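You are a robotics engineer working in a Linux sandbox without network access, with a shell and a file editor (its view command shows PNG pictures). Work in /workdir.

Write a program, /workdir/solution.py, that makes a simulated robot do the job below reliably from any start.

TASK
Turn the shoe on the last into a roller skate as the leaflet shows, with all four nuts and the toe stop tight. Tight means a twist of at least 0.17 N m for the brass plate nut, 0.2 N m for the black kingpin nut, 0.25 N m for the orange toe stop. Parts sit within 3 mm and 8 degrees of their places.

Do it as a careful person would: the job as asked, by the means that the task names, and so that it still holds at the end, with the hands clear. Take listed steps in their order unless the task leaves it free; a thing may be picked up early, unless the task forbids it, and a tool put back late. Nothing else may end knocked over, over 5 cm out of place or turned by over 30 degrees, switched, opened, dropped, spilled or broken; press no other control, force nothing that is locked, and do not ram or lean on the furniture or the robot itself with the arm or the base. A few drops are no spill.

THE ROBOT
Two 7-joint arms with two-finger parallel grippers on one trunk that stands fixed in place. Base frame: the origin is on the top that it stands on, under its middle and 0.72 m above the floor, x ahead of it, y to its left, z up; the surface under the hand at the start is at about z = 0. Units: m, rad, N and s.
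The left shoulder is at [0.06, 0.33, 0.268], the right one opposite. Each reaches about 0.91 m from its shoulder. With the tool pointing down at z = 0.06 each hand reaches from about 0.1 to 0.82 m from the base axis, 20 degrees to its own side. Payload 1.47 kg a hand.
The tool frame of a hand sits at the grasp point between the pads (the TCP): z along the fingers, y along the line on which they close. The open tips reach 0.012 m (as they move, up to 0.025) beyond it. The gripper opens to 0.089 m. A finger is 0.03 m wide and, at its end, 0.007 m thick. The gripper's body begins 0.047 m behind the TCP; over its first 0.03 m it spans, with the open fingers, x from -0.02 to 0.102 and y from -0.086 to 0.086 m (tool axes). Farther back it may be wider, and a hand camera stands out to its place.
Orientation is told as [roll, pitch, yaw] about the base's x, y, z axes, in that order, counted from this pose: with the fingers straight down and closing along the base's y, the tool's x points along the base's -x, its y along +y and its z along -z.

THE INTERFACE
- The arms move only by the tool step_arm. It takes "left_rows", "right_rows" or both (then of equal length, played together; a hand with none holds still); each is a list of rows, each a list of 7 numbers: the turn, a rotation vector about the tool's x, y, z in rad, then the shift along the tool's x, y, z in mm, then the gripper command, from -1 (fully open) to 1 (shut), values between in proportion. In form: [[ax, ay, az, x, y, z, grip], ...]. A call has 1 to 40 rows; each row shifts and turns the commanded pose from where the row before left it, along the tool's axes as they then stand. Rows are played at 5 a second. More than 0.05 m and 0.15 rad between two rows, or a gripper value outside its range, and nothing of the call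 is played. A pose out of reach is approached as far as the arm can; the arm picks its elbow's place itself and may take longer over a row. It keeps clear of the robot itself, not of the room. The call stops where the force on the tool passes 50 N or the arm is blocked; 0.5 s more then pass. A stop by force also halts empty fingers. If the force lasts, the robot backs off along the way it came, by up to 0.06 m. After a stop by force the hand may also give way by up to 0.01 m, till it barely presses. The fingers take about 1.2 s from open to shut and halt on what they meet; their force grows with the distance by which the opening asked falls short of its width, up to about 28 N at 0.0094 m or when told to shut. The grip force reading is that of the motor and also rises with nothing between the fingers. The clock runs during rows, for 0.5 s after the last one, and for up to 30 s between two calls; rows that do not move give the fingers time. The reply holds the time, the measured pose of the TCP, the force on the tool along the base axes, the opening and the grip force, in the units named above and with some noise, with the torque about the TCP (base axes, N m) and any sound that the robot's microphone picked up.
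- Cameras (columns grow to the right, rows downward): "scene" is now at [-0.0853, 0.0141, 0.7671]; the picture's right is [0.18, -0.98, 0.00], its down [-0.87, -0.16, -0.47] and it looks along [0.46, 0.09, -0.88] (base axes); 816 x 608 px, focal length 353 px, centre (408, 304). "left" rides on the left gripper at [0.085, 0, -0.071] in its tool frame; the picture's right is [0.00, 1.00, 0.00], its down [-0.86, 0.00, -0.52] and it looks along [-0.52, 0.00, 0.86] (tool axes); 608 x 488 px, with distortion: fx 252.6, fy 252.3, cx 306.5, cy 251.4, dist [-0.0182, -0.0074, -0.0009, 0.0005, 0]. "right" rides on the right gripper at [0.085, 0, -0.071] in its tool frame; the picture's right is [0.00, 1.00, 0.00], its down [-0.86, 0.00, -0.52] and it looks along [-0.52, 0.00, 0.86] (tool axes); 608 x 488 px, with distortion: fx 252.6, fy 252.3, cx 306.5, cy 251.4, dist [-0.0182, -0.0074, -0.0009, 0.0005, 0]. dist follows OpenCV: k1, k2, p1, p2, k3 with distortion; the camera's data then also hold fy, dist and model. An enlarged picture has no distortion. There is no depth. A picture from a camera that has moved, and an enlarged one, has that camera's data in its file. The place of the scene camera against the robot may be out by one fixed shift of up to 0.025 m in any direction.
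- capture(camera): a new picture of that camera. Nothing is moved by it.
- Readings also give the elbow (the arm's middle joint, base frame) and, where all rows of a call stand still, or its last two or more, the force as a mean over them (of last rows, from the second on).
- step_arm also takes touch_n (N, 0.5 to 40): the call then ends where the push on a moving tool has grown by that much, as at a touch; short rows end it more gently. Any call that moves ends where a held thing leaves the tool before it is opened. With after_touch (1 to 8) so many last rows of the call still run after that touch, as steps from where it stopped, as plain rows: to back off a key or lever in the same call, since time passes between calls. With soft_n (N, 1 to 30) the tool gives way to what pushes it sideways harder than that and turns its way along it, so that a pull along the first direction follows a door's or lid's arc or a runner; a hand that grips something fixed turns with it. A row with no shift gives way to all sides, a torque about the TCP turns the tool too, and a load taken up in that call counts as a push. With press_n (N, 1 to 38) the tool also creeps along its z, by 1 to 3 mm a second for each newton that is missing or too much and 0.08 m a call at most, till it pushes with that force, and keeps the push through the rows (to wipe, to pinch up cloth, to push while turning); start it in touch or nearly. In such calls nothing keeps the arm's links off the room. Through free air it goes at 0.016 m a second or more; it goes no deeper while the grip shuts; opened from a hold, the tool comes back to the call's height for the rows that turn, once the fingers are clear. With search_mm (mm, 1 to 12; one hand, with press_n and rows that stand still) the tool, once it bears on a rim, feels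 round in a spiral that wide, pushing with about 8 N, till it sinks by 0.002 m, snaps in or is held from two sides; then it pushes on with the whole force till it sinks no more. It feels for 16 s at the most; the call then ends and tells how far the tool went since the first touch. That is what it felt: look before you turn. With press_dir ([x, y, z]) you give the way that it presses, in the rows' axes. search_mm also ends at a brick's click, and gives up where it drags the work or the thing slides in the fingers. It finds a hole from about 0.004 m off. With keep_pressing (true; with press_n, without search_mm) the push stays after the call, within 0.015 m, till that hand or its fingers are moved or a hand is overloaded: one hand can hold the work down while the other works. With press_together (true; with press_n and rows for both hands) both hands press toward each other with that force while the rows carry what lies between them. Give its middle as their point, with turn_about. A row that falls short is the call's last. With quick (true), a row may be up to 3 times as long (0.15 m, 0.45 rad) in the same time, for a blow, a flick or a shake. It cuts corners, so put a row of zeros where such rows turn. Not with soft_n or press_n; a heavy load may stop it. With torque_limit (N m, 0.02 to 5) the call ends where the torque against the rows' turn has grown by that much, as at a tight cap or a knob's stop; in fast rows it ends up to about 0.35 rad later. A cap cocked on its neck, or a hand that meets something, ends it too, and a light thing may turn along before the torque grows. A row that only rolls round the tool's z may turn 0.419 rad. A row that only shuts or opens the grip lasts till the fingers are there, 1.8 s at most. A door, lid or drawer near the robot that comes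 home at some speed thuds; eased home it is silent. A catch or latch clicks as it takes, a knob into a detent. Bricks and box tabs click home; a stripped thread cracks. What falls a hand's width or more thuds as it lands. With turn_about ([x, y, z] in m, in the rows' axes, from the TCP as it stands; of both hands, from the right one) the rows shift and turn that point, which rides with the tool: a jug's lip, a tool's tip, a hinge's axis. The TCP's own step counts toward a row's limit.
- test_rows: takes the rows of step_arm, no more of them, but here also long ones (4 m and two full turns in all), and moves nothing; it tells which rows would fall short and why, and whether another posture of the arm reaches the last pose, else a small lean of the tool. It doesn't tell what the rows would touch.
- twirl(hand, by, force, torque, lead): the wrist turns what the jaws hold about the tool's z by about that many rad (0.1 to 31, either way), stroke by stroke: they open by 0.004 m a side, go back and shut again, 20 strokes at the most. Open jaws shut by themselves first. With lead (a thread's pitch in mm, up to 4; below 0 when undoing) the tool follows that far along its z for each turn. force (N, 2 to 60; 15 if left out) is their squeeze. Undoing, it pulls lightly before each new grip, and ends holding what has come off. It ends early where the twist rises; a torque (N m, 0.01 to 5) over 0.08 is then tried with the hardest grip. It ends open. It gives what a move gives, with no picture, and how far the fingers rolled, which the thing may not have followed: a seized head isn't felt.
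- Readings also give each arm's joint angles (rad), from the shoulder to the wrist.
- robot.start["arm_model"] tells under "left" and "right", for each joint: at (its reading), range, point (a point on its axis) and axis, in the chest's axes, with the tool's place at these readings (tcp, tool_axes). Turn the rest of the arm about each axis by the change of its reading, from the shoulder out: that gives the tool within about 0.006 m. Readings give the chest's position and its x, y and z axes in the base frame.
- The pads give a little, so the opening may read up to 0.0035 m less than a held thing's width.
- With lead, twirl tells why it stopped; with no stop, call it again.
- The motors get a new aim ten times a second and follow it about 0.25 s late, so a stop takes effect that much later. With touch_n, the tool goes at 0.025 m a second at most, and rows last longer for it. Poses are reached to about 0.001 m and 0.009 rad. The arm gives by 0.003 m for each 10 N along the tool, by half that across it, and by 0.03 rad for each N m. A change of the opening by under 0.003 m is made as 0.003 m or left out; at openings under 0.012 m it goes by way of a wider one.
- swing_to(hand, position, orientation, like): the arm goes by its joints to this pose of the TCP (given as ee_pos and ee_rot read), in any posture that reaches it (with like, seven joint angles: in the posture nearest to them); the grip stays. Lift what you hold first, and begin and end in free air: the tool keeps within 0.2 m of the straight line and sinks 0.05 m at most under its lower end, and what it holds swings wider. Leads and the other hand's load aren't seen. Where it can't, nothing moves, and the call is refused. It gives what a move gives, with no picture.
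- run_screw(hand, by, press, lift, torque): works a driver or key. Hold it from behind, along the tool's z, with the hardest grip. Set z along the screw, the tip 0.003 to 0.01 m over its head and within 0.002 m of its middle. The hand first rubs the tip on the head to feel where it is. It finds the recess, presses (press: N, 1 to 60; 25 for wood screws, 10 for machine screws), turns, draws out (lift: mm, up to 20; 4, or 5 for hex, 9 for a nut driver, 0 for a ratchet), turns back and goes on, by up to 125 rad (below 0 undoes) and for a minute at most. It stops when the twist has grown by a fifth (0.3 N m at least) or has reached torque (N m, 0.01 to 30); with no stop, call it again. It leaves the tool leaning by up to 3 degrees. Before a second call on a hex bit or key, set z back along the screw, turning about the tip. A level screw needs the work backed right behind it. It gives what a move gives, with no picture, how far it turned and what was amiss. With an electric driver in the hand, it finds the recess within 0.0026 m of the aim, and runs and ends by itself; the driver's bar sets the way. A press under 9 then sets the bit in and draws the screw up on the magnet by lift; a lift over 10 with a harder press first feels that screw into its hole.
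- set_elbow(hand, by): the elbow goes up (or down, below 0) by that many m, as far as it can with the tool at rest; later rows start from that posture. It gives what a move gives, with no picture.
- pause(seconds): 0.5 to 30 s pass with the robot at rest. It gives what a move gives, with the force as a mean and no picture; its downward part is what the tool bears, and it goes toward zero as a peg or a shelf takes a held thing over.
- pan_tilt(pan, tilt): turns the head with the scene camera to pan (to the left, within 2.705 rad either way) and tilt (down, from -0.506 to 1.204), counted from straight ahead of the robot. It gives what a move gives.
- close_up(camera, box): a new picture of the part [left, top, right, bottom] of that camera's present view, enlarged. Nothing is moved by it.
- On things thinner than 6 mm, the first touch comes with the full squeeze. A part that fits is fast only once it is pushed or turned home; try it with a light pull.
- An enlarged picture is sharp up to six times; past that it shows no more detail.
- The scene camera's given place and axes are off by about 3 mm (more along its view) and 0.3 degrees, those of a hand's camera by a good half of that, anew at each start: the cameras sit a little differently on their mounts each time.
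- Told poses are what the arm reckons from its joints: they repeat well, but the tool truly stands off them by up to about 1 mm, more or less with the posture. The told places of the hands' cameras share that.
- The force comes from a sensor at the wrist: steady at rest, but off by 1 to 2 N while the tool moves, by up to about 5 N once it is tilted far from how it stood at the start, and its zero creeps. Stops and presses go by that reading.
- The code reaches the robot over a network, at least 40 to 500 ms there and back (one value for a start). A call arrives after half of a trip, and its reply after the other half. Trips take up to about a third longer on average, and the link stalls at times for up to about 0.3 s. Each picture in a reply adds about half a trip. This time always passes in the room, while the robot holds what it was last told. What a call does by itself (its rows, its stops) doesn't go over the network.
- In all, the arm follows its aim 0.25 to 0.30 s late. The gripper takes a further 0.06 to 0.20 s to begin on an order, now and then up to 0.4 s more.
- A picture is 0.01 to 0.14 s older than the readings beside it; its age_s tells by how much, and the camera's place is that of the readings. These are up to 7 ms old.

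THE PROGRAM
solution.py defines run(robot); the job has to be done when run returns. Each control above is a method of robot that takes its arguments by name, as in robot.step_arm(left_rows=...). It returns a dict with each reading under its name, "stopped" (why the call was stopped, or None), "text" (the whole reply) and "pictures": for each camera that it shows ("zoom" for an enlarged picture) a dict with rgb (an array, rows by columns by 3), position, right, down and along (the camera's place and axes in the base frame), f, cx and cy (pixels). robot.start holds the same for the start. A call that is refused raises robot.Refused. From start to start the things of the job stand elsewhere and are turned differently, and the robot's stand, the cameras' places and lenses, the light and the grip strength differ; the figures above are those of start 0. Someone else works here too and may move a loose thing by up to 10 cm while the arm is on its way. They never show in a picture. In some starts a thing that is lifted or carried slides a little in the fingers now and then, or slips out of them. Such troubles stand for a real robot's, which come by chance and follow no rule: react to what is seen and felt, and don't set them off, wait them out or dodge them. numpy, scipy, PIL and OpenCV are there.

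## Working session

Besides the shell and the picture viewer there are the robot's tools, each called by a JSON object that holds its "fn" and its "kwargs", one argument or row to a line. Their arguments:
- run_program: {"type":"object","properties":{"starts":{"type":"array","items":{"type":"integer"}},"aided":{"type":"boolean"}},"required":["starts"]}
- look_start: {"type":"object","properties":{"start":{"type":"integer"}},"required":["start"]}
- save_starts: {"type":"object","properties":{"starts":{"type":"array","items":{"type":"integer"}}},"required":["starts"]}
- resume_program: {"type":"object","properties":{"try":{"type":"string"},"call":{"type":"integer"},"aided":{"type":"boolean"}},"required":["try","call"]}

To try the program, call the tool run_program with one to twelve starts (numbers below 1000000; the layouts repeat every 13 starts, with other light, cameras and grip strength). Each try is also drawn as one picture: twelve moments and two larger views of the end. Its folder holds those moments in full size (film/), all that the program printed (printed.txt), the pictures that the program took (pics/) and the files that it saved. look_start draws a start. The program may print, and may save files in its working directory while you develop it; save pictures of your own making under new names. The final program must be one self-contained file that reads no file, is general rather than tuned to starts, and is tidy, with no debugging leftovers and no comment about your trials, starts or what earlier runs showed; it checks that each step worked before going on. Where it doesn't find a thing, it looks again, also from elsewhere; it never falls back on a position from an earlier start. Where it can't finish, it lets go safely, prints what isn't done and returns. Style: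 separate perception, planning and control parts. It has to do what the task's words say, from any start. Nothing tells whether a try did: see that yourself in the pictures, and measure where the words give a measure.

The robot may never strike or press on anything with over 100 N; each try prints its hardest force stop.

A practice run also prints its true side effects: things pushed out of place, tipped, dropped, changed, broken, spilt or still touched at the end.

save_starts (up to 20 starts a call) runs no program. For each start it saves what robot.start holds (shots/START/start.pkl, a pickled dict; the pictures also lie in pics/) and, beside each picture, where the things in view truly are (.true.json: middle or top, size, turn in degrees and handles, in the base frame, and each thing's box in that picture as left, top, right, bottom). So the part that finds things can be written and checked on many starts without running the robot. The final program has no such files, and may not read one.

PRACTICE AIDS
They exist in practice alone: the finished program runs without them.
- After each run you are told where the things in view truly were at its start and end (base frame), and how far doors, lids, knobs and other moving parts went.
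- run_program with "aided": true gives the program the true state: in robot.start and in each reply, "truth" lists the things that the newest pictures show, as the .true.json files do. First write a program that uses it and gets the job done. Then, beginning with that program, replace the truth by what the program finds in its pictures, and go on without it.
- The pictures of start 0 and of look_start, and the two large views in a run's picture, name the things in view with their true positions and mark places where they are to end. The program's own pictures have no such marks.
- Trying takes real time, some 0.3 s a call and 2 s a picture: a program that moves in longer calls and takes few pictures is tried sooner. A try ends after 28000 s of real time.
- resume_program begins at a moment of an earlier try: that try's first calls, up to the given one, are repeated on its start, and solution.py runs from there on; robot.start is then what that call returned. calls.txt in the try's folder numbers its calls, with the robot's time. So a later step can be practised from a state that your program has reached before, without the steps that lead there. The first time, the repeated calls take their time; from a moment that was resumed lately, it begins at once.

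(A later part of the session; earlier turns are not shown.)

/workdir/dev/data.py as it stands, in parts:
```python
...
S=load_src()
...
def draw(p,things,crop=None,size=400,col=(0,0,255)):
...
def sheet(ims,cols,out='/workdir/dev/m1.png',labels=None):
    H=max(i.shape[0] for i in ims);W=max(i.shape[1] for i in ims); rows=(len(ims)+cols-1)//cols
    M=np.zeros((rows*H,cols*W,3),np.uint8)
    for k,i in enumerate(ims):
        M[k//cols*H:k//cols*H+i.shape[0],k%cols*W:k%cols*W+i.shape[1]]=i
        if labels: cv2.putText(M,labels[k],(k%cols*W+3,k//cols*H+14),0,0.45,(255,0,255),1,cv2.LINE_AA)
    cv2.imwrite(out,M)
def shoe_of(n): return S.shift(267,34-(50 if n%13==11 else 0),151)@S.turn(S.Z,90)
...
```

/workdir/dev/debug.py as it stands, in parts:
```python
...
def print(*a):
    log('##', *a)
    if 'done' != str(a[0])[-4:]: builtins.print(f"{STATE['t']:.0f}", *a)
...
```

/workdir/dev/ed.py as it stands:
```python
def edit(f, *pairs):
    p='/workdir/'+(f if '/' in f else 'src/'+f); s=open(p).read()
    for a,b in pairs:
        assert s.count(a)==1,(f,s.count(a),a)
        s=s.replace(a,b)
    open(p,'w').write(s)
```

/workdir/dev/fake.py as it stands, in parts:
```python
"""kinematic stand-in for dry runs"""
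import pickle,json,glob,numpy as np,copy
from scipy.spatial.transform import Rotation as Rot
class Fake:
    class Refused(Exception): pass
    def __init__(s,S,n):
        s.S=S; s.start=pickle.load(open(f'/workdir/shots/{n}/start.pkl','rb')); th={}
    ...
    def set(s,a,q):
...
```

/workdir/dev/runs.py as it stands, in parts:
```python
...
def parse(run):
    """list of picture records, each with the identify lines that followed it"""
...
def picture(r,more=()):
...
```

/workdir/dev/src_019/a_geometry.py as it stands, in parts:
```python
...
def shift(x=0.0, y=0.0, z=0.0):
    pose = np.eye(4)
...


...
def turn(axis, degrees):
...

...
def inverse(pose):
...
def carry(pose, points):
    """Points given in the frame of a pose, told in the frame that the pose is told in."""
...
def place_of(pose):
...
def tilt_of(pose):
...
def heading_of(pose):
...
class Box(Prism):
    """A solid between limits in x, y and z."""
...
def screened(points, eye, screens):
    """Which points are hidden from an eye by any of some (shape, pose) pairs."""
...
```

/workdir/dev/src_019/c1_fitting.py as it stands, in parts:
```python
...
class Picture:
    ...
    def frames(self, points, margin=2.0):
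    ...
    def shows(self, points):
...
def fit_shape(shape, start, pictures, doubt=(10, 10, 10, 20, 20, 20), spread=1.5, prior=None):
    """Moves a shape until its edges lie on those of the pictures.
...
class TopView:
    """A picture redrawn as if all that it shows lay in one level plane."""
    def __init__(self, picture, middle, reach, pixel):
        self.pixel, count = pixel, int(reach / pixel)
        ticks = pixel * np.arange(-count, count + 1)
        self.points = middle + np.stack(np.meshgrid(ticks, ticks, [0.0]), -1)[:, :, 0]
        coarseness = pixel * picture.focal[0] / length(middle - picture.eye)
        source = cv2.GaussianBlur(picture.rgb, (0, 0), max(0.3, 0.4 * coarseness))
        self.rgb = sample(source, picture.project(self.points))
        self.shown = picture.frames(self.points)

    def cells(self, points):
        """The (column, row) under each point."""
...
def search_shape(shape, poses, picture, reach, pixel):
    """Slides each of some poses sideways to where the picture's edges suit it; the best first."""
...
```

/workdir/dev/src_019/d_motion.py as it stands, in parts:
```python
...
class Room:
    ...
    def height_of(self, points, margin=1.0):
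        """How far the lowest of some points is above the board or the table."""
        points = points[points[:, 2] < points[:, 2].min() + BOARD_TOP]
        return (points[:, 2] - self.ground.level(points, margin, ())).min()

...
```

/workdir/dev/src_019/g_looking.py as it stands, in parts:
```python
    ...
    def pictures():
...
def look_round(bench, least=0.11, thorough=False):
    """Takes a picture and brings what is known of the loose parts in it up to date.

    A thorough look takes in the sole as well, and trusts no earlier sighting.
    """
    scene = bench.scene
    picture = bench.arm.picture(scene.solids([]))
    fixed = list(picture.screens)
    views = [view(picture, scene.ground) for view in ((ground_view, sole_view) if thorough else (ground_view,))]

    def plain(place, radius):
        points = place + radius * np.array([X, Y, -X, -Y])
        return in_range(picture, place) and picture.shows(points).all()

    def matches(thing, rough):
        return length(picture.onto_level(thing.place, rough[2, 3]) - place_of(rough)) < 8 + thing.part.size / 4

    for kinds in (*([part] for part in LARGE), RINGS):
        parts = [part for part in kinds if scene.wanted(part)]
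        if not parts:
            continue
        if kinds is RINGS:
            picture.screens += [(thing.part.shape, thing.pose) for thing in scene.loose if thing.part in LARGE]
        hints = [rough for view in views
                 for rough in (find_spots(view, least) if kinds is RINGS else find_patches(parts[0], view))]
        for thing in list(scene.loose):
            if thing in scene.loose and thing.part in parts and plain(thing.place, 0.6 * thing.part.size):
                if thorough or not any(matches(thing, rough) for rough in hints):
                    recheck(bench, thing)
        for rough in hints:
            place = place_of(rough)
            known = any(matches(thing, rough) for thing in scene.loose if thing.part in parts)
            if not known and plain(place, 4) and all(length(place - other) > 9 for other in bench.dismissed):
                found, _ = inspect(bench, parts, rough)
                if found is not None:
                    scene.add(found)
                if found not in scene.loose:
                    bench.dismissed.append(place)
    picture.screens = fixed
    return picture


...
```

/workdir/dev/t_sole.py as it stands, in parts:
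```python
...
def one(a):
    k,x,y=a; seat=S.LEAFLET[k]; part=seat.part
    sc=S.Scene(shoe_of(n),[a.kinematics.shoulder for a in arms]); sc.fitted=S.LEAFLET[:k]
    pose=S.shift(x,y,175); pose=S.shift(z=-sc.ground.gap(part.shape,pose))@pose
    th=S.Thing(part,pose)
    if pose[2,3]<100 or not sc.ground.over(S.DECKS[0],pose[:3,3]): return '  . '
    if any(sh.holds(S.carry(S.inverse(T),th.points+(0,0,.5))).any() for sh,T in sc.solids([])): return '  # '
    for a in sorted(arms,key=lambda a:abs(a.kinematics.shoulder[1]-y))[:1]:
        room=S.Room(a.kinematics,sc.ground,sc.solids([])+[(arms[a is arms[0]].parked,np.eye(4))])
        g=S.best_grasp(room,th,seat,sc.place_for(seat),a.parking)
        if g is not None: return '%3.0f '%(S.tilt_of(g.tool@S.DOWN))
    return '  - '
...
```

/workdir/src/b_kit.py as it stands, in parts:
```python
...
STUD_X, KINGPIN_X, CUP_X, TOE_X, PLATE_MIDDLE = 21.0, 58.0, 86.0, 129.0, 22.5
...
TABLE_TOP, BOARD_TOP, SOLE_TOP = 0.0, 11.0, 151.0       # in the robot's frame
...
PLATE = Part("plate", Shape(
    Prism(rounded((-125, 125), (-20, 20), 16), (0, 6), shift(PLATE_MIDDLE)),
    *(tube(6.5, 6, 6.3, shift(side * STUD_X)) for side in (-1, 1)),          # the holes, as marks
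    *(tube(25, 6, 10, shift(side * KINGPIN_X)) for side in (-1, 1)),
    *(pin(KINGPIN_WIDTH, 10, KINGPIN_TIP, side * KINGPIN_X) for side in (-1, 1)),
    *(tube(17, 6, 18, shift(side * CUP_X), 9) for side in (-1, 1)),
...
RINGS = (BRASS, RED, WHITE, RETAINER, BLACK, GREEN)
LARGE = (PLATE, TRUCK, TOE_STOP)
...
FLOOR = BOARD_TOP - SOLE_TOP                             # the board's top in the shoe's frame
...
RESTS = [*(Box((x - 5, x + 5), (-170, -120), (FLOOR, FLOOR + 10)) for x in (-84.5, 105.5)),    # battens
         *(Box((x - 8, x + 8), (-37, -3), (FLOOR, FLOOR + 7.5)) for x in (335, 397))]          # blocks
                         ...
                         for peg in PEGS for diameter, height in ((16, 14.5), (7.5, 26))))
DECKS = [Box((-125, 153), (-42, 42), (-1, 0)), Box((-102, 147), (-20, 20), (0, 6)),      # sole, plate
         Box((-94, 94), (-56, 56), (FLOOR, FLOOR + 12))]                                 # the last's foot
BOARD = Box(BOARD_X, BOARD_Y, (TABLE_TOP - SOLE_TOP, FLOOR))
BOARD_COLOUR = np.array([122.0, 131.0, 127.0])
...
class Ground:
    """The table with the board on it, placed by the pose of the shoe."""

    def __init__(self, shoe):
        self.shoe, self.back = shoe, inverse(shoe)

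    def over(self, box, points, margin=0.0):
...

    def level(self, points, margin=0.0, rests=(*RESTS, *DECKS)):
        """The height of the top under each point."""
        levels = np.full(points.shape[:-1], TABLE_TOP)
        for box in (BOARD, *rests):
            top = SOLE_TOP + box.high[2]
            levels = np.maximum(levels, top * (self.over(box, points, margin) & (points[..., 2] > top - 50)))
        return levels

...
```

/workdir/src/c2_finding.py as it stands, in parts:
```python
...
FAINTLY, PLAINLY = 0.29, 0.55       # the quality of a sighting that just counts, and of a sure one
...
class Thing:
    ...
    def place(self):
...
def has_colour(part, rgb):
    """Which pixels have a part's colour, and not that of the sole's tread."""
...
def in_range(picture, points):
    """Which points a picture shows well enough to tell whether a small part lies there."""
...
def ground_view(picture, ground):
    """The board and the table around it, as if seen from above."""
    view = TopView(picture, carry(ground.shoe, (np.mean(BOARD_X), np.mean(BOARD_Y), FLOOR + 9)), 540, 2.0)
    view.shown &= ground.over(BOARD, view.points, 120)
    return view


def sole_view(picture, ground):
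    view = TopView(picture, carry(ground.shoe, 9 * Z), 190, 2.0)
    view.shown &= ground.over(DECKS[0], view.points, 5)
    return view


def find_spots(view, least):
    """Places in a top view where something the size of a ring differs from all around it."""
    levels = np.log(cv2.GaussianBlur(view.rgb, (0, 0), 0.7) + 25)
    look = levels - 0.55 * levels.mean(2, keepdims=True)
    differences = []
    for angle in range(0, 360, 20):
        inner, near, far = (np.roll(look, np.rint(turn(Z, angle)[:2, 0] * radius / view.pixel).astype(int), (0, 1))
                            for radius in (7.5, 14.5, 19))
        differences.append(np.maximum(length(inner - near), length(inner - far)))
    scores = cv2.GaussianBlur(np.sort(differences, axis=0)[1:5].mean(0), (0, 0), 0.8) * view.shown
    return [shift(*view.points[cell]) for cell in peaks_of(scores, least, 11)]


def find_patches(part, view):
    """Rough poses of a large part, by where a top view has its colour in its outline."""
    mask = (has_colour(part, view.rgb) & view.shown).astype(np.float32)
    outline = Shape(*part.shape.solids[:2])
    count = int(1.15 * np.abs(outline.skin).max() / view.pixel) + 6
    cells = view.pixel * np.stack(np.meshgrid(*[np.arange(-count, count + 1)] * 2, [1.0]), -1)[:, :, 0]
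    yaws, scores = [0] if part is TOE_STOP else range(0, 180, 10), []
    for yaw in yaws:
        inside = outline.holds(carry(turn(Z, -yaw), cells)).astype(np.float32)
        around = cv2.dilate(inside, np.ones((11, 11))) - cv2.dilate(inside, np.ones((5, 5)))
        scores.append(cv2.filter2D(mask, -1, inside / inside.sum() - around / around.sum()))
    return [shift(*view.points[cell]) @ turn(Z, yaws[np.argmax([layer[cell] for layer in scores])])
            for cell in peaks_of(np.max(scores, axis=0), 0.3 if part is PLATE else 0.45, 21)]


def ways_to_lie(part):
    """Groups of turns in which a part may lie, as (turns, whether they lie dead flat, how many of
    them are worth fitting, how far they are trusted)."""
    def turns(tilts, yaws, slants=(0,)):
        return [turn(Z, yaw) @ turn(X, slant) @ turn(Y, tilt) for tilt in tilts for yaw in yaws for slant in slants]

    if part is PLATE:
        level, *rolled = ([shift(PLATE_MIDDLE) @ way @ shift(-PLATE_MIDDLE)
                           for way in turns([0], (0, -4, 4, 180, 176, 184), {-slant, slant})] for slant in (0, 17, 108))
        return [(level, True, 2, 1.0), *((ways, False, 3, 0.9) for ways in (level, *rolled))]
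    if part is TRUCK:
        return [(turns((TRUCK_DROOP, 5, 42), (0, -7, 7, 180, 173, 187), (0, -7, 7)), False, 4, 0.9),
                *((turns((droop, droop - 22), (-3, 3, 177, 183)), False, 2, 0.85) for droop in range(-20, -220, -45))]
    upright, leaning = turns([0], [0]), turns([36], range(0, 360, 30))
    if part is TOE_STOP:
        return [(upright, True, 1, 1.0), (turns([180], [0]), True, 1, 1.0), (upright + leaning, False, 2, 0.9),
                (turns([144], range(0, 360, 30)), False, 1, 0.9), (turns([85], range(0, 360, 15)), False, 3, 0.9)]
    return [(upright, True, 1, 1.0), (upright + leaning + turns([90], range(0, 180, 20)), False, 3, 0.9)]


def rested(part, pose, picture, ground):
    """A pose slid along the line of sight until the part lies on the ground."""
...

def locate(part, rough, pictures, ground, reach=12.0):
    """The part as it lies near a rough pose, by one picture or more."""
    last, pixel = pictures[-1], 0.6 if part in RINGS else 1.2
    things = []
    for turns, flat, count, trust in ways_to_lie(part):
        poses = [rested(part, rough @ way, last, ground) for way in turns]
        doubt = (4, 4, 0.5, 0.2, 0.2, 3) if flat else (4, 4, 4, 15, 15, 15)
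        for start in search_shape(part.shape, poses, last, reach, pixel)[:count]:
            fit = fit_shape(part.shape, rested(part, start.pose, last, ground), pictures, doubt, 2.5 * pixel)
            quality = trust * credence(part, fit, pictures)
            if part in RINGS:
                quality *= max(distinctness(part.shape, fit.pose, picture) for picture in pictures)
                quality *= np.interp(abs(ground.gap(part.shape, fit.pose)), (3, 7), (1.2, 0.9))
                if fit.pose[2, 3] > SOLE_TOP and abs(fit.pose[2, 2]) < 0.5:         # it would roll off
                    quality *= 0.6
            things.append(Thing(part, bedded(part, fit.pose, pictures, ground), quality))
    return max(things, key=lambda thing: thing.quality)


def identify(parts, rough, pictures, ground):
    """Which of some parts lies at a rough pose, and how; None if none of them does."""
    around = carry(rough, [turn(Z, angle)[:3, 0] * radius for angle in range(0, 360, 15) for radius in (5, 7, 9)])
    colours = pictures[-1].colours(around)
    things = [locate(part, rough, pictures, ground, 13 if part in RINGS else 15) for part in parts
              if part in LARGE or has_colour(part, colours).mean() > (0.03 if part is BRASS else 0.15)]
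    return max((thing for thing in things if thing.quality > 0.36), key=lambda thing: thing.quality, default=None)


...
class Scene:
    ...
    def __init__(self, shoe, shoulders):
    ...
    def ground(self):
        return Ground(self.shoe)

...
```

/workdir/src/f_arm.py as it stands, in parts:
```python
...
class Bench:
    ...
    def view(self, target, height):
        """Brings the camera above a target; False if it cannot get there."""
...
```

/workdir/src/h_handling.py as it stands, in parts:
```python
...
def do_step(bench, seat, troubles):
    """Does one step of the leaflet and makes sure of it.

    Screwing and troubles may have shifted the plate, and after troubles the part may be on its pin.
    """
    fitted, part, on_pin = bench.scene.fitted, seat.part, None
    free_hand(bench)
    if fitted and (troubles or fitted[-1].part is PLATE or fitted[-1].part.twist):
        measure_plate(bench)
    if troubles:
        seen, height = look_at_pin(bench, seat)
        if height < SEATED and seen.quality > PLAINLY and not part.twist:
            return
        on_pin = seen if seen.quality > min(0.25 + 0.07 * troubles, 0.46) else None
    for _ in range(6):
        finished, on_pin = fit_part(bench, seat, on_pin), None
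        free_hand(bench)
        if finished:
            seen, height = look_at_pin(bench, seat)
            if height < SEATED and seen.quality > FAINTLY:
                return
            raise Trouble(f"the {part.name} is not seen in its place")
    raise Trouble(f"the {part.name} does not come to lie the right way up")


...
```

```bash
cd /workdir/runs; for s in 68 72 75 66; do echo == $s; grep -E "##|best_grasp . plate|identify 1 .* -> plate|find_in_hand plate" 019_start$s/log.txt | cut -c1-175 | sed 's/ cpu.*//; s/identify . at//; s/best_grasp//' | awk '/FORCED/{f=1} f' | head -19; done
```

```text
== 68
[81 171] ## FORCED DROP plate [284.  -47.3 269.6]
[83 175] ## plate: the plate left the fingers
[157 334]  [ 327.2 -217.2   20. ] x1 -> plate [ 335.9 -165.1   16.7] tilt 16 hd -95 q 0.43 ERR [  28.8 -161.4 -136.3] true tilt 0 yaw 83.0
[158 334]  [295.2  -9.1 160. ] x1 -> plate [273.7  -5.  179.7] tilt 104 hd 84 q 0.37 ERR [-48.2  47.6  -5.6] true tilt 0 yaw 83.0
[180 360] ## plate: the plate is no longer where it was seen
[187 398] ## plate: the plate is no longer where it was seen
[250 536]  [293.2 -35.1 160. ] x1 -> plate [293.8 -47.3 157.2] tilt 0 hd 83 q 0.64 ERR [-0.8  2.   6.7] true tilt 0 yaw 83.0
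[255 546]  [ 295.2 -135.2   20. ] x1 -> plate [ 296.7 -119.6   31.9] tilt 6 hd 83 q 0.76 ERR [   0.2  -68.5 -119.9] true tilt 0 yaw 83.0
[255 546] ## plate: the plate is no longer where it was seen
[266 565] ## plate: the plate is no longer where it was seen
[294 628]  [ 321.2 -103.2   20. ] x1 -> plate [327.  -97.7  33.5] tilt 110 hd 59 q 0.37 ERR [  4.6  -2.9 -10. ] true tilt 121 yaw 60.0
[299 639]  [327.  -97.7  33.5] x1 -> plate [ 324.3 -104.7   34.3] tilt 110 hd 60 q 0.37 ERR [  1.2 -10.6 -11.7] true tilt 121 yaw 60.0
[299 639]  R plate c 17.1 at [ 324.1 -169.9   52.9] tilt 31 lean 80 held [-21.5 -58.   27.7] op 20
[299 639]  L plate c 21.1 at [ 320.4 -167.8   52. ] tilt 6 lean 110 held [-28.2 -58.   12.2] op 20
[302 651] ## plate: the plate is no longer where it was seen
[309 668]  [325.2 -87.2  20. ] x1 -> plate [325.2 -93.3  38.3] tilt 109 hd 57 q 0.45 ERR [ 2.8 -0.5 -6.1] true tilt 121 yaw 60.0
[325 703]  [325.2 -93.3  38.3] x1 -> plate [ 326.2 -107.8   31.3] tilt 108 hd 61 q 0.36 ERR [  3.6 -12.9 -12.8] true tilt 121 yaw 60.0
[325 703]  R plate c 17.9 at [383.  -72.3  42.2] tilt 28 lean 80 held [-21.5  58.   27.7] op 15
[325 703]  L plate c 18.2 at [383.  -72.3  42.2] tilt 28 lean 80 held [-21.5  58.   27.7] op 15
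== 72
[78 108] ## FORCED DROP plate [276.1  -5.6 249.2]
[80 111] ## plate: the plate left the fingers
[467 480] ## plate: no plate is to be found
[476 501] ## plate: the fingers met something on their way to the plate
[908 884] ## plate: no plate is to be found
[1283 1253] ## plate: no plate is to be found
[1283 1253] ## Stopped: the plate could not be fitted.
[1283 1253] ## Not done: plate, brass nut at the heel, brass nut at the toe, red cushion at the heel, red cushion at the toe.
== 75
[146 212] ## FORCED DROP plate [300.1  86.6 273.8]
[148 215] ## plate: the plate left the fingers
[219 324]  [296.   54.4 160. ] x1 -> plate [299.8  84.5 157.6] tilt 0 hd -90 q 0.55 ERR [ -1.1 -46.8   7.2] true tilt 0 yaw 90.0
[237 341]  [299.8  84.5 157.6] x1 -> plate [301.2  85.9 157.2] tilt 0 hd -90 q 0.60 ERR [  0.2 -45.6   6.7] true tilt 0 yaw 90.0
[237 341]  L plate c 7.1 at [301.4  27.9 209.6] tilt 0 lean 0 held [ 0.  58.  52.5] op 20
[237 341]  R plate c 7.6 at [301.4  27.9 209.6] tilt 0 lean 0 held [ 0.  58.  52.5] op 20
[240 353]  [301.2  85.9 157.2] x2 -> plate [302.6  86.6 150.7] tilt 0 hd -90 q 0.60 ERR [  1.7 -44.9   0.2] true tilt 0 yaw 90.0
[240 353]  L plate c 7.0 at [302.9  28.6 203.2] tilt 0 lean 0 held [ 0.  58.  52.5] op 20
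[259 380]  [273.3 274.3  11. ] x1 -> plate [274.3 276.1  11. ] tilt 0 hd 28 q 0.63 ERR [41.3 21.5  0.5] true tilt 0 yaw -153.0
[259 380]  L plate c 1.1 at [286.7 282.5  35.6] tilt 0 lean 0 held [14.   0.  24.6] op 52
[262 388]  [274.3 276.1  11. ] x2 -> plate [274.5 275.9  11. ] tilt 0 hd 27 q 0.58 ERR [41.4 21.2  0.5] true tilt 0 yaw -153.0
[262 388]  L plate c 1.0 at [286.9 282.3  35.6] tilt 0 lean 0 held [14.   0.  24.6] op 52
[271 406] ## FORCED DROP plate [308.1 126.9 256.7]
[273 409] ## plate: the plate left the fingers
[280 419]  [398.   48.4  20. ] x1 -> plate [411.2 100.5  40.7] tilt 112 hd -121 q 0.64 ERR [1.4 1.2 1.5] true tilt 112 yaw -122.0
[284 426]  [411.2 100.5  40.7] x1 -> plate [411.6 100.9  39.9] tilt 112 hd -122 q 0.64 ERR [1.6 1.4 1.2] true tilt 112 yaw -122.0
[284 426]  L plate c 13.2 at [414.9  30.5  45.1] tilt 32 lean 80 held [-29.5 -58.   27.7] op 20
[284 426]  R plate c 13.2 at [417.6  28.9  42.7] tilt 42 lean 70 held [28.2 58.  32.7] op 20
[287 434] ## plate: the plate is no longer where it was seen
== 66
[115 192] ## FORCED DROP plate [277.8  48.6 237.8]
[117 195] ## plate: the plate left the fingers
[125 207]  [431.6  47.6  20. ] x1 -> plate [433.5  48.8  17.8] tilt 2 hd 73 q 0.58 ERR [1.  2.3 1.6] true tilt 2 yaw 72.0
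[128 214]  [433.5  48.8  17.8] x1 -> plate [432.5  47.4  17.5] tilt 2 hd 73 q 0.67 ERR [0.3 0.9 1.1] true tilt 2 yaw 72.0
[128 214]  L plate c 0.3 at [436.8  61.6  41.5] tilt 2 lean 0 held [-14.    0.   24.6] op 52
[131 223]  [432.5  47.4  17.5] x2 -> plate [432.5  47.1  17.3] tilt 2 hd 73 q 0.67 ERR [0.2 0.7 1. ] true tilt 2 yaw 72.0
[131 223]  L plate c 0.1 at [436.7  61.4  41.4] tilt 2 lean 0 held [-14.    0.   24.6] op 52
[140 240] ## FORCED DROP plate [300.6  86.5 264.4]
[142 244] ## plate: the plate left the fingers
[282 452]  [349.6  91.6  20. ] x1 -> plate [353.3  89.3  32.9] tilt 106 hd 102 q 0.62 ERR [1.7 1.9 2.5] true tilt 108 yaw 101.0
[290 464]  [353.3  89.3  32.9] x1 -> plate [352.4  88.5  32.3] tilt 107 hd 102 q 0.65 ERR [0.4 1.2 1. ] true tilt 108 yaw 101.0
[290 464]  L plate c 13.5 at [379.4 153.4  44.8] tilt 47 lean 60 held [-18.   58.   37.5] op 20
[290 464]  R plate c 15.1 at [402.4  39.7  43.1] tilt 27 lean 80 held [-29.5 -58.   27.7] op 20
[293 473]  [352.4  88.5  32.3] x2 -> plate [352.4  88.9  32.2] tilt 107 hd 102 q 0.59 ERR [0.4 1.5 0.8] true tilt 108 yaw 101.0
[293 473]  L plate c 13.4 at [379.5 153.8  44.5] tilt 47 lean 60 held [-18.   58.   37.5] op 20
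[302 496] ## plate: the plate left the fingers
[309 508]  [361.6 127.6  20. ] x1 -> plate [360.7 122.5  11.3] tilt 0 hd 125 q 0.69 ERR [1.  0.9 0.9] true tilt 0 yaw 124.0
[315 515]  [360.7 122.5  11.3] x1 -> plate [360.1 121.5  11.1] tilt 0 hd 125 q 0.79 ERR [ 0.2 -0.1  0.6] true tilt 0 yaw 124.0
[315 515]  L plate c 9.2 at [393.2  73.9  63.5] tilt 0 lean 0 held [ -0.  -58.   52.5] op 20
```

```bash
cd /workdir/dev; cat > t_pl.py <<'E'
from runs import *
def rec(run,call): return [r for r in parse(run) if r['call']==call][0]
def ways(part,rough,p,g,reach):
    out=[]
    for turns,flat,count,trust in S.ways_to_lie(part):
        poses=[S.rested(part,rough@w,p,g) for w in turns]; doubt=(4,4,.5,.2,.2,3) if flat else (4,4,4,15,15,15)
        for st in S.search_shape(part.shape,poses,p,reach,1.2)[:count]:
            f=S.fit_shape(part.shape,S.rested(part,st.pose,p,g),[p],doubt,3.0); out.append(f"{S.place_of(f.pose).round()} t{S.tilt_of(f.pose):.0f} h{S.heading_of(f.pose):.0f} s{st.quality:.2f} q{f.quality:.2f}")
    return out
if __name__=='__main__':
    ims=[]
    for run,call,rough in (('019_start75',259,S.shift(273.3,274.3,11)@S.turn(S.Z,28)),('019_start75',219,S.shift(296,54.4,160)@S.turn(S.Z,90))):
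        r=rec(run,call); p=picture(r); g=S.Ground(shoe_of(r['n']))
        for reach in (15,30): print(run,call,reach,*ways(S.PLATE,rough,p,g,reach)[:5],sep='\n  ')
        ims.append(draw(p,[]))
    R=[r for r in parse('019_start72') if r['wide'] and r['call']>80]
    for r in R[:14]:
        p=picture(r); c=np.array([337,47,30.])
        if p.frames(c) and len(ims)<6:
            g=S.Ground(shoe_of(r['n'])); print(r['call'],p.eye,[(S.place_of(x).round().tolist(),round(S.heading_of(x))) for x in S.find_patches(S.PLATE,S.ground_view(p,g))]); ims.append(draw(p,[]))
    sheet([cv2.resize(i,(456,366)) for i in ims],3)
E
OMP_NUM_THREADS=1 python3 t_pl.py
```

```text
019_start75
  259
  15
  [274. 276.  11.] t0 h28 s0.75 q0.63
  [275. 274.  11.] t0 h25 s0.57 q0.25
  [274. 276.  10.] t0 h27 s0.75 q0.64
  [275. 275.  11.] t1 h26 s0.57 q0.28
  [276. 274.  10.] t2 h30 s0.56 q0.28
019_start75
  259
  30
  [274. 276.  11.] t0 h28 s0.75 q0.63
  [279. 279.  10.] t0 h-153 s0.58 q0.49
  [274. 276.  10.] t0 h27 s0.75 q0.64
  [279. 279.  10.] t1 h-152 s0.58 q0.50
  [275. 275.  11.] t1 h26 s0.57 q0.28
019_start75
  219
  15
  [301.  85. 156.] t0 h-90 s0.69 q0.51
  [301.  86. 156.] t0 h-90 s0.60 q0.48
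  [302.  86. 152.] t0 h-90 s0.69 q0.61
  [302.  86. 152.] t0 h-90 s0.60 q0.61
  [302.  86. 153.] t1 h-90 s0.60 q0.52
019_start75
  219
  30
  [301.  85. 155.] t0 h90 s0.81 q0.65
  [301.  85. 156.] t0 h-90 s0.73 q0.51
  [303.  87. 151.] t0 h90 s0.81 q0.77
  [302.  86. 152.] t0 h-90 s0.73 q0.61
  [303.  87. 151.] t0 h90 s0.63 q0.73
87 [ 343.2 -253.9  349. ] []
89 [438.5  64.8 349.5] [([219.0, -128.0, 20.0], 90), ([183.0, -108.0, 20.0], 90), ([211.0, 48.0, 20.0], 90), ([217.0, -52.0, 20.0], 90)]
91 [193.5 142.  349.2] [([345.0, -6.0, 20.0], 90), ([355.0, -182.0, 20.0], 90), ([351.0, -120.0, 20.0], 90), ([347.0, -44.0, 20.0], 90), ([387.0, -132.0, 20.0], 90), ([373.0, -74.0, 20.0], 110), ([381.0, -6.0, 20.0], 90)]
94 [ 315.1 -432.8  348.2] []
```

View /workdir/dev/m1.png

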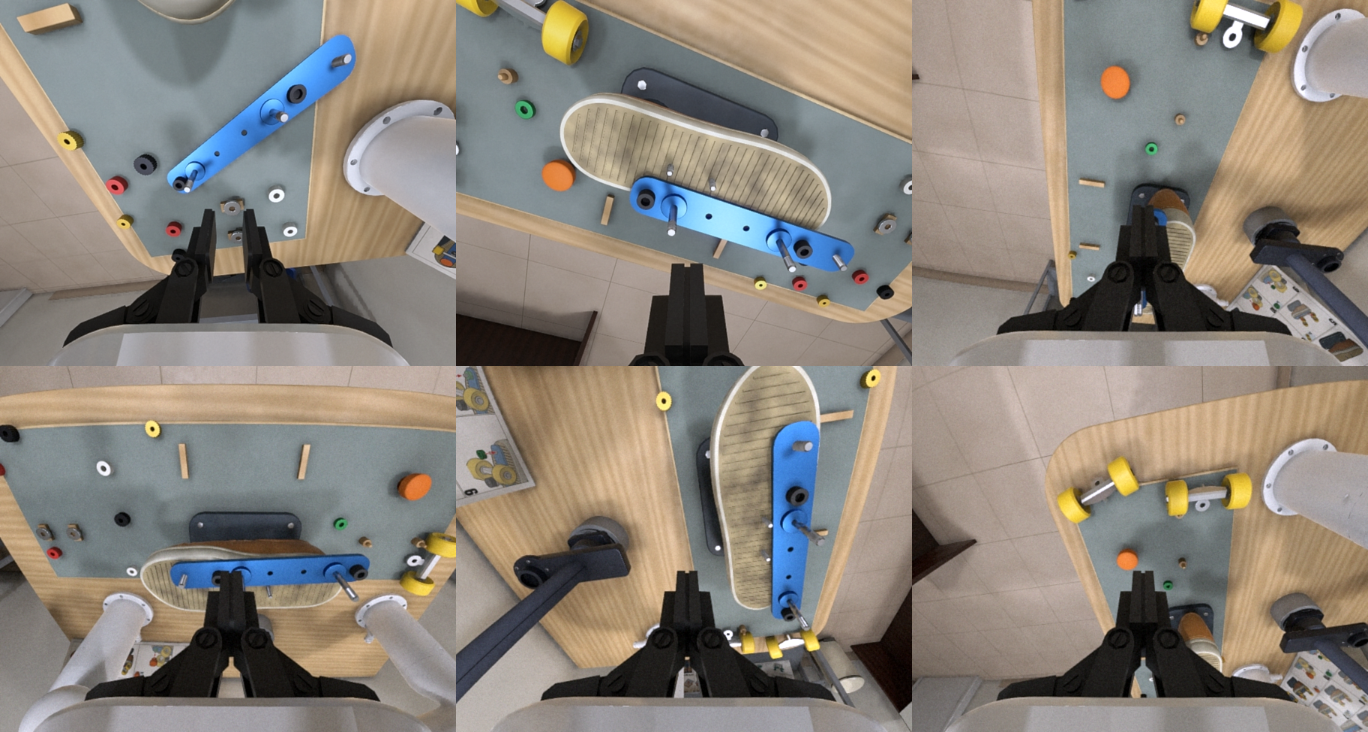

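```bash
cd /workdir/dev; python3 - <<'E'
from ed import edit
edit('b_kit.py',('''DECKS = [Box((-125, 153), (-42, 42), (-1, 0)), Box((-102, 147), (-20, 20), (0, 6)),      # sole, plate
         Box((-94, 94), (-56, 56), (FLOOR, FLOOR + 12))]                                 # the last's foot
''','''SOLE_DECK, PLATE_DECK = Box((-125, 153), (-42, 42), (-1, 0)), Box((-102, 147), (-20, 20), (0, 6))
FOOT_DECK = Box((-94, 94), (-56, 56), (FLOOR, FLOOR + 12))                               # of the last
'''),('''    def __init__(self, shoe):
        self.shoe, self.back = shoe, inverse(shoe)
''','''    def __init__(self, shoe, plated=False):
        self.shoe, self.back = shoe, inverse(shoe)
        self.rests = [*RESTS, FOOT_DECK, SOLE_DECK, *[PLATE_DECK] * plated]
'''),('''    def level(self, points, margin=0.0, rests=(*RESTS, *DECKS)):
        """The height of the top under each point."""
        levels = np.full(points.shape[:-1], TABLE_TOP)
        for box in (BOARD, *rests):''','''    def level(self, points, margin=0.0, bare=False):
        """The height of the top under each point; a bare one is that of the board or the table."""
        levels = np.full(points.shape[:-1], TABLE_TOP)
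        for box in [BOARD] if bare else [BOARD, *self.rests]:'''))
edit('d_motion.py',("self.ground.level(points, margin, ())","self.ground.level(points, margin, bare=True)"))
edit('c1_fitting.py',('''        self.shown = picture.frames(self.points)
''','''        self.shown = picture.frames(self.points)
        self.searched = self.shown
'''))
edit('c2_finding.py',("view.shown &= ground.over(BOARD, view.points, 120)","view.searched = view.shown & ground.over(BOARD, view.points, 120)"),
('''    view = TopView(picture, carry(ground.shoe, 9 * Z), 190, 2.0)
    view.shown &= ground.over(DECKS[0], view.points, 5)''','''    view = TopView(picture, carry(ground.shoe, 9 * Z), 280, 2.0)
    view.searched = view.shown & ground.over(SOLE_DECK, view.points, 5)'''),
("(0, 0), 0.8) * view.shown\n","(0, 0), 0.8) * view.searched\n"),
("scores.append(cv2.filter2D(mask, -1, inside / inside.sum() - around / around.sum()))","scores.append(cv2.filter2D(mask, -1, inside / inside.sum() - around / around.sum()) * view.searched)"),
('''    if part is PLATE:
        level, *rolled = ([shift(PLATE_MIDDLE) @ way @ shift(-PLATE_MIDDLE)
                           for way in turns([0], (0, -4, 4, 180, 176, 184), {-slant, slant})] for slant in (0, 17, 108))
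        return [(level, True, 2, 1.0), *((ways, False, 3, 0.9) for ways in (level, *rolled))]
''','''    if part is PLATE:                       # its ends look much alike, and a patch may be only a piece of it
        return [([shift(x + end / 4) @ way for x in (-45, 0, 45) for way in turns([0], (end - 4, end, end + 4), slants)],
                 flat, len(slants), 1.0 if flat else 0.9)
                for end in (0, 180) for flat, slants in ((True, [0]), (False, [0]), (False, [-17, 17]), (False, [-112, 112]))]
'''),
("13 if part in RINGS else 15) for part in parts","13 if part in RINGS else 23 if part is PLATE else 15)\n              for part in parts"),
("        return Ground(self.shoe)","        return Ground(self.shoe, plated=bool(self.fitted))"))
edit('f_arm.py') if 0 else None
edit('g_looking.py',('''    fixed = list(picture.screens)
    views = [view(picture, scene.ground) for view in ((ground_view, sole_view) if thorough else (ground_view,))]

    def plain(place, radius):
        points = place + radius * np.array([X, Y, -X, -Y])
        return in_range(picture, place) and picture.shows(points).all()
''','''    on_sole, on_ground = sole_view(picture, scene.ground), ground_view(picture, scene.ground)

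    def plain(place, radius, itself=None):
        points = place + radius * np.array([X, Y, -X, -Y])
        large = [(thing.part.shape, thing.pose) for thing in scene.loose if thing.part in LARGE and thing is not itself]
        return in_range(picture, place) and (picture.shows(points) & ~screened(points, picture.eye, large)).all()
'''),('''        if kinds is RINGS:
            picture.screens += [(thing.part.shape, thing.pose) for thing in scene.loose if thing.part in LARGE]
''','''        views = (on_sole, on_ground) if thorough or PLATE in parts else (on_ground,)
'''),("plain(thing.place, 0.6 * thing.part.size)","plain(thing.place, 0.6 * thing.part.size, thing)"),
('''    picture.screens = fixed
''',''))
edit('h_handling.py',('''        on_pin = seen if seen.quality > min(0.25 + 0.07 * troubles, 0.46) else None
''','''        on_pin = seen if seen.quality > (PLAINLY if part is PLATE else min(0.25 + 0.07 * troubles, 0.46)) else None
'''))
E
grep -n "DECKS" ../src/*.py *.py; grep -n "def identify" -A9 ../src/c2_finding.py; grep -h "find_on_pin plate" ../runs/01[789]*/log.txt | sed 's/.* q \(0\.[0-9]*\).*ERR \[\(.*\)\] true.*/\1 \2/' | sort | awk '{printf "%s(%d,%d) ",$1,$2,$3}'
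```

```text
t_sole.py:8:    if pose[2,3]<100 or not sc.ground.over(S.DECKS[0],pose[:3,3]): return '  . '
246:def identify(parts, rough, pictures, ground):
247-    """Which of some parts lies at a rough pose, and how; None if none of them does."""
248-    around = carry(rough, [turn(Z, angle)[:3, 0] * radius for angle in range(0, 360, 15) for radius in (5, 7, 9)])
249-    colours = pictures[-1].colours(around)
250-    things = [locate(part, rough, pictures, ground, 13 if part in RINGS else 23 if part is PLATE else 15)
251-              for part in parts
252-              if part in LARGE or has_colour(part, colours).mean() > (0.03 if part is BRASS else 0.15)]
253-    return max((thing for thing in things if thing.quality > 0.36), key=lambda thing: thing.quality, default=None)
254-
255-
0.13(-169,18) 0.14(-132,4) 0.14(-149,-3) 0.14(-150,-1) 0.14(-168,18) 0.14(-169,17) 0.15(-130,31) 0.15(-132,4) 0.15(-141,-6) 0.15(-99,10) 0.16(-100,9) 0.16(-100,10) 0.16(-130,31) 0.16(-140,-6) 0.16(-142,182) 0.16(-171,-10) 0.16(-99,9) 0.16(-99,9) 0.16(-99,9) 0.16(-99,9) 0.17(-100,10) 0.17(-100,9) 0.17(-106,-57) 0.17(-130,32) 0.17(-141,32) 0.17(-141,31) 0.17(-141,183) 0.17(-152,-10) 0.17(-158,12) 0.17(-70,8) 0.17(-78,-82) 0.17(-99,9) 0.18(-100,8) 0.18(-106,-57) 0.18(-142,30) 0.18(-153,-11) 0.18(-153,-12) 0.18(-171,-11) 0.18(-171,-11) 0.18(-70,8) 0.18(-79,-82) 0.18(-90,145) 0.19(-100,9) 0.19(-148,0) 0.19(-149,0) 0.19(-152,-10) 0.19(-158,11) 0.19(-26,65) 0.19(-31,38) 0.19(-89,145) 0.19(-99,9) 0.19(-99,8) 0.19(-99,9) 0.20(-152,-10) 0.20(-152,-10) 0.20(-26,65) 0.20(-29,83) 0.20(-89,144) 0.20(-90,144) 0.20(-99,9) 0.20(-99,9) 0.21(-152,-10) 0.21(-153,-12) 0.21(-24,-18) 0.21(-29,83) 0.21(-29,83) 0.21(-30,38) 0.21(-32,-52) 0.21(-35,52) 0.21(-89,145) 0.21(-89,145) 0.21(-89,145) 0.21(-89,144) 0.21(-90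,144) 0.21(-99,9) 0.22(-152,-10) 0.22(-153,-12) 0.22(-153,-12) 0.22(-24,-17) 0.22(-29,83) 0.22(-30,83) 0.22(-32,-52) 0.23(-152,-12) 0.23(-29,82) 0.23(-35,52) 0.24(-32,38) 0.24(-34,52) 0.24(-89,144) 0.25(-29,82) 0.25(-34,53) 0.26(-29,82) 0.26(-29,82) 0.29(12,41) 0.33(12,42) 0.36(12,42) 0.36(12,42) 0.41(12,42) 0.51(0,5) 0.53(0,5) 0.53(0,5) 0.58(0,5) 0.60(0,5) 0.60(0,5) 0.80(0,0) 0.81(0,0) 0.82(0,0) 0.82(0,0) 0.82(0,-1) 0.83(0,0) 0.83(0,0) 0.83(0,-1) 0.83(0,-1) 0.83(1,0) 0.84(0,-1) 0.84(0,-1) 0.84(0,0) 0.84(0,0) 0.85(0,-1) 0.85(0,0) 0.86(-1,0) 0.87(0,-1) 0.87(0,0) 0.87(0,0) 0.87(0,0) 0.88(1,0) 0.88(0,-1) 0.89(0,0) 0.89(0,0) 0.89(-1,0) 0.90(0,0) 0.90(0,0) 0.97(0,0) 0.99(0,0) [193(362,0) 
```

```bash
cd /workdir/runs; f=$(grep -l "find_on_pin plate.*q 0.5[0-9] ERR \[ *-\?0\.[0-9] *5\." 01[789]*/log.txt); echo $f; grep -E "##|find_on_pin plate|measure_plate|lower plate|find_in_hand plate" $f | cut -c1-170 | head -24
```

```text
019_start65/log.txt
[87 134] ## FORCED DROP plate [268.2  27.6 229.7]
[89 137] ## plate: the plate left the fingers
[90 137] find_on_pin plate [ 0.   1.3 17.6] [ 0.5 -0.3 -1.4] q 0.60 ERR [0.  5.2 0.3] true tilt 0 yaw 88.0 cpu 0.8
[92 139] find_on_pin plate [ 0.1  1.2 17.2] [-0.2 -0.4 -1.4] q 0.60 ERR [-0.3  5.2 -0.2] true tilt 0 yaw 88.0 cpu 0.8
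[94 145] find_on_pin plate [-0.   1.2 17.9] [-0.3  0.6 -1.5] q 0.51 ERR [-0.3  5.6  0.2] true tilt 0 yaw 88.0 cpu 0.8
[104 160] ## FORCED DROP plate [266.5  33.9 220.3]
[106 163] ## plate: the plate left the fingers
[107 163] find_on_pin plate [-0.   0.5 17.8] [-0.4  0.3 -0.3] q 0.53 ERR [-0.2  5.5  0.2] true tilt 0 yaw 90.0 cpu 0.8
[109 165] find_on_pin plate [ 0.1  0.9 17.8] [-0.5  0.6 -0.3] q 0.53 ERR [-0.6  5.7  0.1] true tilt 0 yaw 90.0 cpu 0.8
[111 171] find_on_pin plate [ 0.3  0.4 16.8] [-0.1 -0.4 -0.2] q 0.58 ERR [ 0.1  5.5 -0.6] true tilt 0 yaw 90.0 cpu 0.8
[122 190] find_in_hand plate was [14.1  0.  24.7] now [20.   0.  23.2] change [-5.8  0.   1.6] [ 0.2  0.2 -0.3] q 0.69 ERR [ 0.2 -1.   0.1] true tilt 0 yaw 90.0 cpu 0.8
[125 197] lower plate off [0.7 0.3 0.9] cpu 0.0
[128 200] find_on_pin plate [ 0.6  0.  -0.2] [ 0.2 -0.1  0.2] q 0.89 ERR [-0.6 -0.1  0.3] true tilt 0 yaw 90.0 cpu 0.9
[128 200] ## plate: done
[133 210] measure_plate [0.3 0.2 0. ] 0.10 cpu 0.4
[133 210] ## BELIEF FLIPPED
[249 478] ## brass nut at the heel: the brass nut does not come to lie the right way up
[254 487] measure_plate [0.2 0.4 0. ] 0.06 cpu 0.5
[368 748] ## brass nut at the heel: the brass nut does not come to lie the right way up
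[373 756] measure_plate [0.1 0.5 0. ] 0.10 cpu 0.5
[487 1013] ## brass nut at the heel: the brass nut does not come to lie the right way up
[492 1022] measure_plate [0.3 0.5 0. ] 0.05 cpu 0.5
[608 1281] ## brass nut at the heel: the brass nut does not come to lie the right way up
[613 1290] measure_plate [0.1 0.4 0. ] 0.08 cpu 0.5
```

```bash
cd /workdir/dev; sed -i 's/S.DECKS\[0\]/S.SOLE_DECK/' t_sole.py; python3 - <<'E'
from ed import edit
edit('h_handling.py',('''seen.quality > (PLAINLY if part is PLATE else min(0.25 + 0.07 * troubles, 0.46)) else None''','''seen.quality > (0.46 if part is PLATE or troubles > 2 else 0.25 + 0.07 * troubles) else None'''))
edit('c2_finding.py',('''    things = [locate(part, rough, pictures, ground, 13 if part in RINGS else 23 if part is PLATE else 15)
              for part in parts
''','''    things = [locate(part, rough, pictures, ground) for part in parts
'''),('''def locate(part, rough, pictures, ground, reach=12.0):''','''def locate(part, rough, pictures, ground):'''),
('''    last, pixel = pictures[-1], 0.6 if part in RINGS else 1.2
''','''    last, pixel = pictures[-1], 0.6 if part in RINGS else 1.2
    reach = 13 if part in RINGS else 23 if part is PLATE else 15
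'''))
E
cat > t_pl2.py <<'E'
from runs import *
import multiprocessing as mp
def one(a):
    run,r,true=a; p=picture(r); g=S.Ground(shoe_of(r['n'])); out=[]; t=time.time(); found=[]
    if not (p.frames(np.array(true,float),40)): return None
    for nm,v in (('sole',S.sole_view(p,g)),('gr',S.ground_view(p,g))):
        for rough in S.find_patches(S.PLATE,v):
            pl=S.place_of(rough); pts=pl+4*np.array([S.X,S.Y,-S.X,-S.Y])
            if not (S.in_range(p,pl) and (p.shows(pts)&~S.screened(pts,p.eye,found)).all()): continue
            th=S.identify([S.PLATE],rough,[p],g)
            if th is not None: found.append((S.PLATE.shape,th.pose))
            out.append(f"{nm}{pl[:2].round()}->"+('-' if th is None else f"{th.place.round()} t{S.tilt_of(th.pose):.0f} h{S.heading_of(th.pose):.0f} q{th.quality:.2f}"))
    return f"{run[-2:]} {r['call']} eye{p.eye.round()} {time.time()-t:.0f}s "+' | '.join(out)
J=[]
for run,lo,hi,true in (('019_start72',82,300,(258,-8,160)),('019_start72',480,700,(337,47,30)),('019_start75',150,238,(301,100,160)),('019_start75',255,262,(253,265,15)),('019_start75',274,330,(411,100,30)),('019_start68',84,251,(294,-30,160)),('019_start68',290,330,(330,-90,30)),('019_start76',102,200,(305,-50,160))):
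    J+=[(run,r,true) for r in parse(run) if r['wide'] and lo<=r['call']<=hi][:9]
with mp.Pool(2) as p:
    for x in p.imap(one,J):
        if x: print(x,flush=True)
E
OMP_NUM_THREADS=1 timeout 570 python3 t_pl2.py
```

```text
72 87 eye[ 343. -254.  349.] 1s 
72 89 eye[438.  65. 350.] 4s sole[301.  -4.]->[297.  -7. 151.] t0 h93 q0.77
72 91 eye[194. 142. 349.] 1s 
72 94 eye[ 315. -433.  348.] 1s 
72 106 eye[374. 363. 481.] 1s 
72 108 eye[ 430. -127.  350.] 4s sole[303. -62.]->[298.  -7. 151.] t0 h93 q0.65
72 484 eye[ 409. -175.  349.] 1s 
72 490 eye[140. 133. 348.] 1s 
72 498 eye[319. 111. 350.] 1s 
72 501 eye[377. 212. 350.] 1s 
72 522 eye[479.  89. 279.] 1s 
75 154 eye[349. 327. 349.] 1s 
75 156 eye[442. -83. 349.] 1s 
75 163 eye[319. 507. 349.] 1s 
75 165 eye[121. -47. 348.] 1s 
75 181 eye[488.   1. 352.] 1s 
75 193 eye[121. 157. 279.] 1s 
75 256 eye[265. 223. 220.] 3s gr[237. 254.]->[274. 276.  11.] t0 h-152 q0.77
75 279 eye[349. 327. 349.] 4s gr[397.  48.]->[412. 102.  45.] t119 h-121 q0.49
75 282 eye[462. 119. 249.] 4s gr[393.  66.]->[412. 101.  40.] t112 h-122 q0.63
75 293 eye[349. 326. 349.] 4s gr[425.  94.]->[411. 101.  44.] t123 h-124 q0.49
75 296 eye[462. 119. 250.] 4s gr[391.  68.]->[412. 101.  40.] t112 h-122 q0.65
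75 306 eye[349. 327. 348.] 4s gr[405.  60.]->[411. 101.  44.] t123 h-125 q0.47
75 309 eye[442. -83. 349.] 4s gr[387.  68.]->[411.  98.  42.] t111 h-122 q0.64
75 316 eye[320. 507. 349.] 1s 
75 318 eye[121. -47. 348.] 1s 
68 89 eye[ 345. -254.  350.] 1s 
68 100 eye[443.  63. 350.] 1s 
68 102 eye[198. 142. 350.] 1s 
68 106 eye[ 318. -433.  350.] 1s 
68 114 eye[298. 334. 406.] 1s 
68 116 eye[ 455. -107.  346.] 4s sole[297. -58.]->[294. -51. 151.] t0 h83 q0.75
68 292 eye[443.  62. 350.] 4s gr[ 305. -142.]->[323. -97.  39.] t123 h59 q0.52
68 296 eye[353. -55. 244.] 4s gr[ 309. -132.]->[ 323. -107.   35.] t111 h60 q0.37
68 308 eye[ 345. -255.  350.] 4s gr[325. -88.]->[326. -91.  37.] t109 h57 q0.48
68 323 eye[336. -45. 249.] 4s gr[ 319. -126.]->-
76 108 eye[ 349. -307.  350.] 1s 
76 116 eye[442. 104. 349.] 1s 
76 121 eye[198. 156. 350.] 1s 
76 124 eye[ 320. -486.  349.] 1s 
76 138 eye[350. -33. 350.] 3s sole[313. -96.]->[307. -70. 151.] t0 h95 q0.75
76 154 eye[377.  19. 249.] 1s 
76 161 eye[ 349. -307.  349.] 1s 
```

```bash
cd /workdir/dev; cat > t_pl3.py <<'E'
from runs import *
ims=[]
for run,calls in (('019_start72',(484,501,522)),('019_start68',(296,323)),('019_start75',(282,))):
    for r in parse(run):
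        if r['call'] in calls:
            p=picture(r); im=draw(p,[]); m=S.has_colour(S.PLATE,p.rgb); 
            cs,_=cv2.findContours(m.astype(np.uint8),cv2.RETR_LIST,cv2.CHAIN_APPROX_NONE); cv2.drawContours(im,cs,-1,(0,0,255),1); ims.append(cv2.resize(im,(456,366)))
sheet(ims,3)
E
OMP_NUM_THREADS=1 python3 t_pl3.py
```

```text
(no output)
```

View /workdir/dev/m1.png

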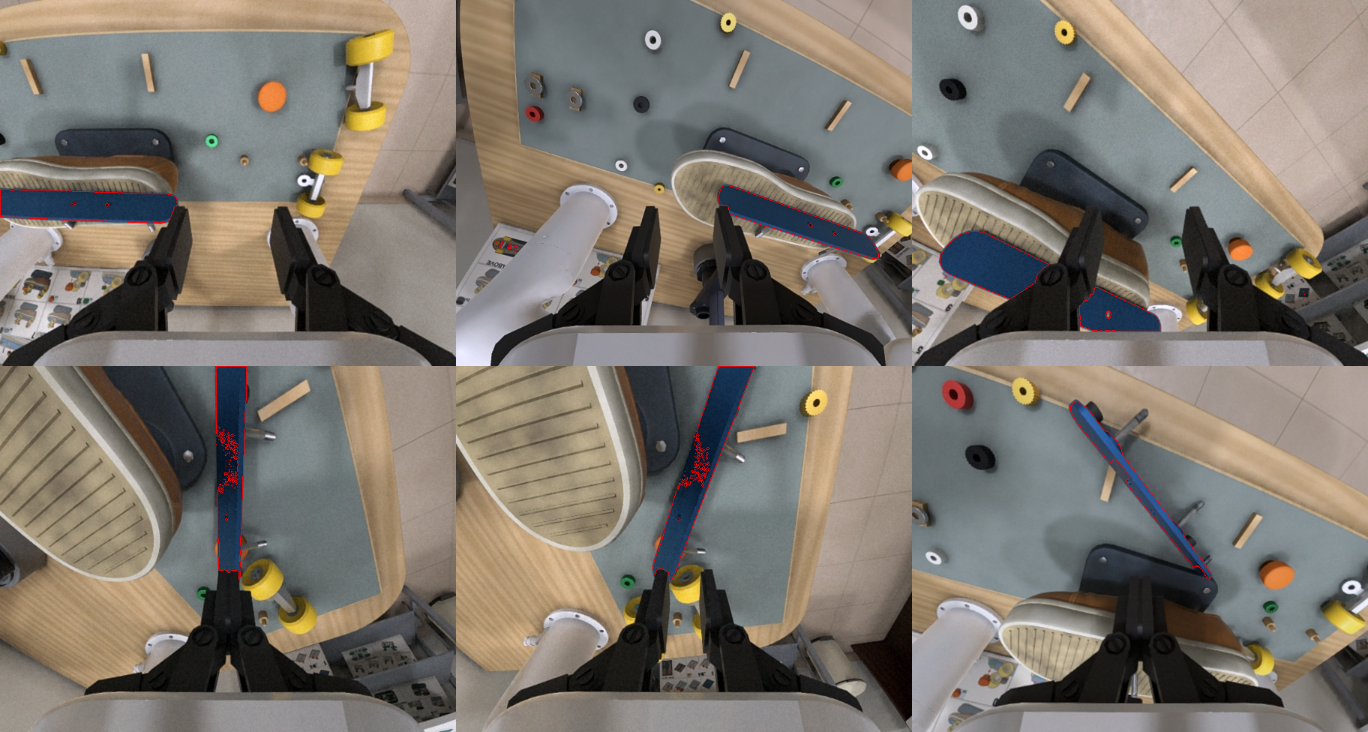

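```bash
cd /workdir/dev; cat > t_pl4.py <<'E'
from runs import *
R={r['call']:r for r in parse('019_start75')}; g=S.Ground(shoe_of(75))
a,b=picture(R[284]),picture(R[287])
th=S.identify([S.PLATE],S.shift(411.2,100.5,40.7)@S.turn(S.Z,-122),[a],g); print(th.place,th.quality)
for pics in ([a,b],[b]):
    f=S.fit_shape(S.PLATE.shape,th.pose,pics,(4,4,4,15,15,15),3); print(S.place_of(f.pose),f.quality)
t2=S.locate(S.PLATE,th.rough,[a,b],g); print(t2.place,S.tilt_of(t2.pose),t2.quality)
sheet([draw(a,[(S.PLATE.shape,th.pose)]),draw(b,[(S.PLATE.shape,th.pose)])],2)
E
OMP_NUM_THREADS=1 python3 t_pl4.py; grep -hE "identify . .* x2 -> None" ../runs/01[5789]_*/log.txt | wc -l;  grep -E "identify . .* x2 -> None" ../runs/01[578]_*/log.txt | cut -c8-120
```

```text
[411.7 100.9  39.9] 0.6398613739256669
[411.1 100.5  38.4] 0.6202635366776953
[412.8 100.5  39.3] 0.5864410775029189
[415.3  98.2  40.4] 113.5115565189958 0.34934018928723615
26
/017_start47/log.txt:[1083 1742] identify 1 at [ 398.1 -293.6   27. ] x2 -> None cpu 0.3
/017_start50/log.txt:[357 595] identify 6 at [290.8 -66.5 163. ] x2 -> None cpu 0.8
/017_start50/log.txt:[373 624] identify 6 at [293.1 -25.9 161.3] x2 -> None cpu 1.4
/017_start50/log.txt:[391 664] identify 6 at [229.5  93.6 161.4] x2 -> None cpu 1.2
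/018_start64/log.txt:[568 1056] identify 3 at [286.4 369.1  21. ] x2 -> None cpu 0.0
```

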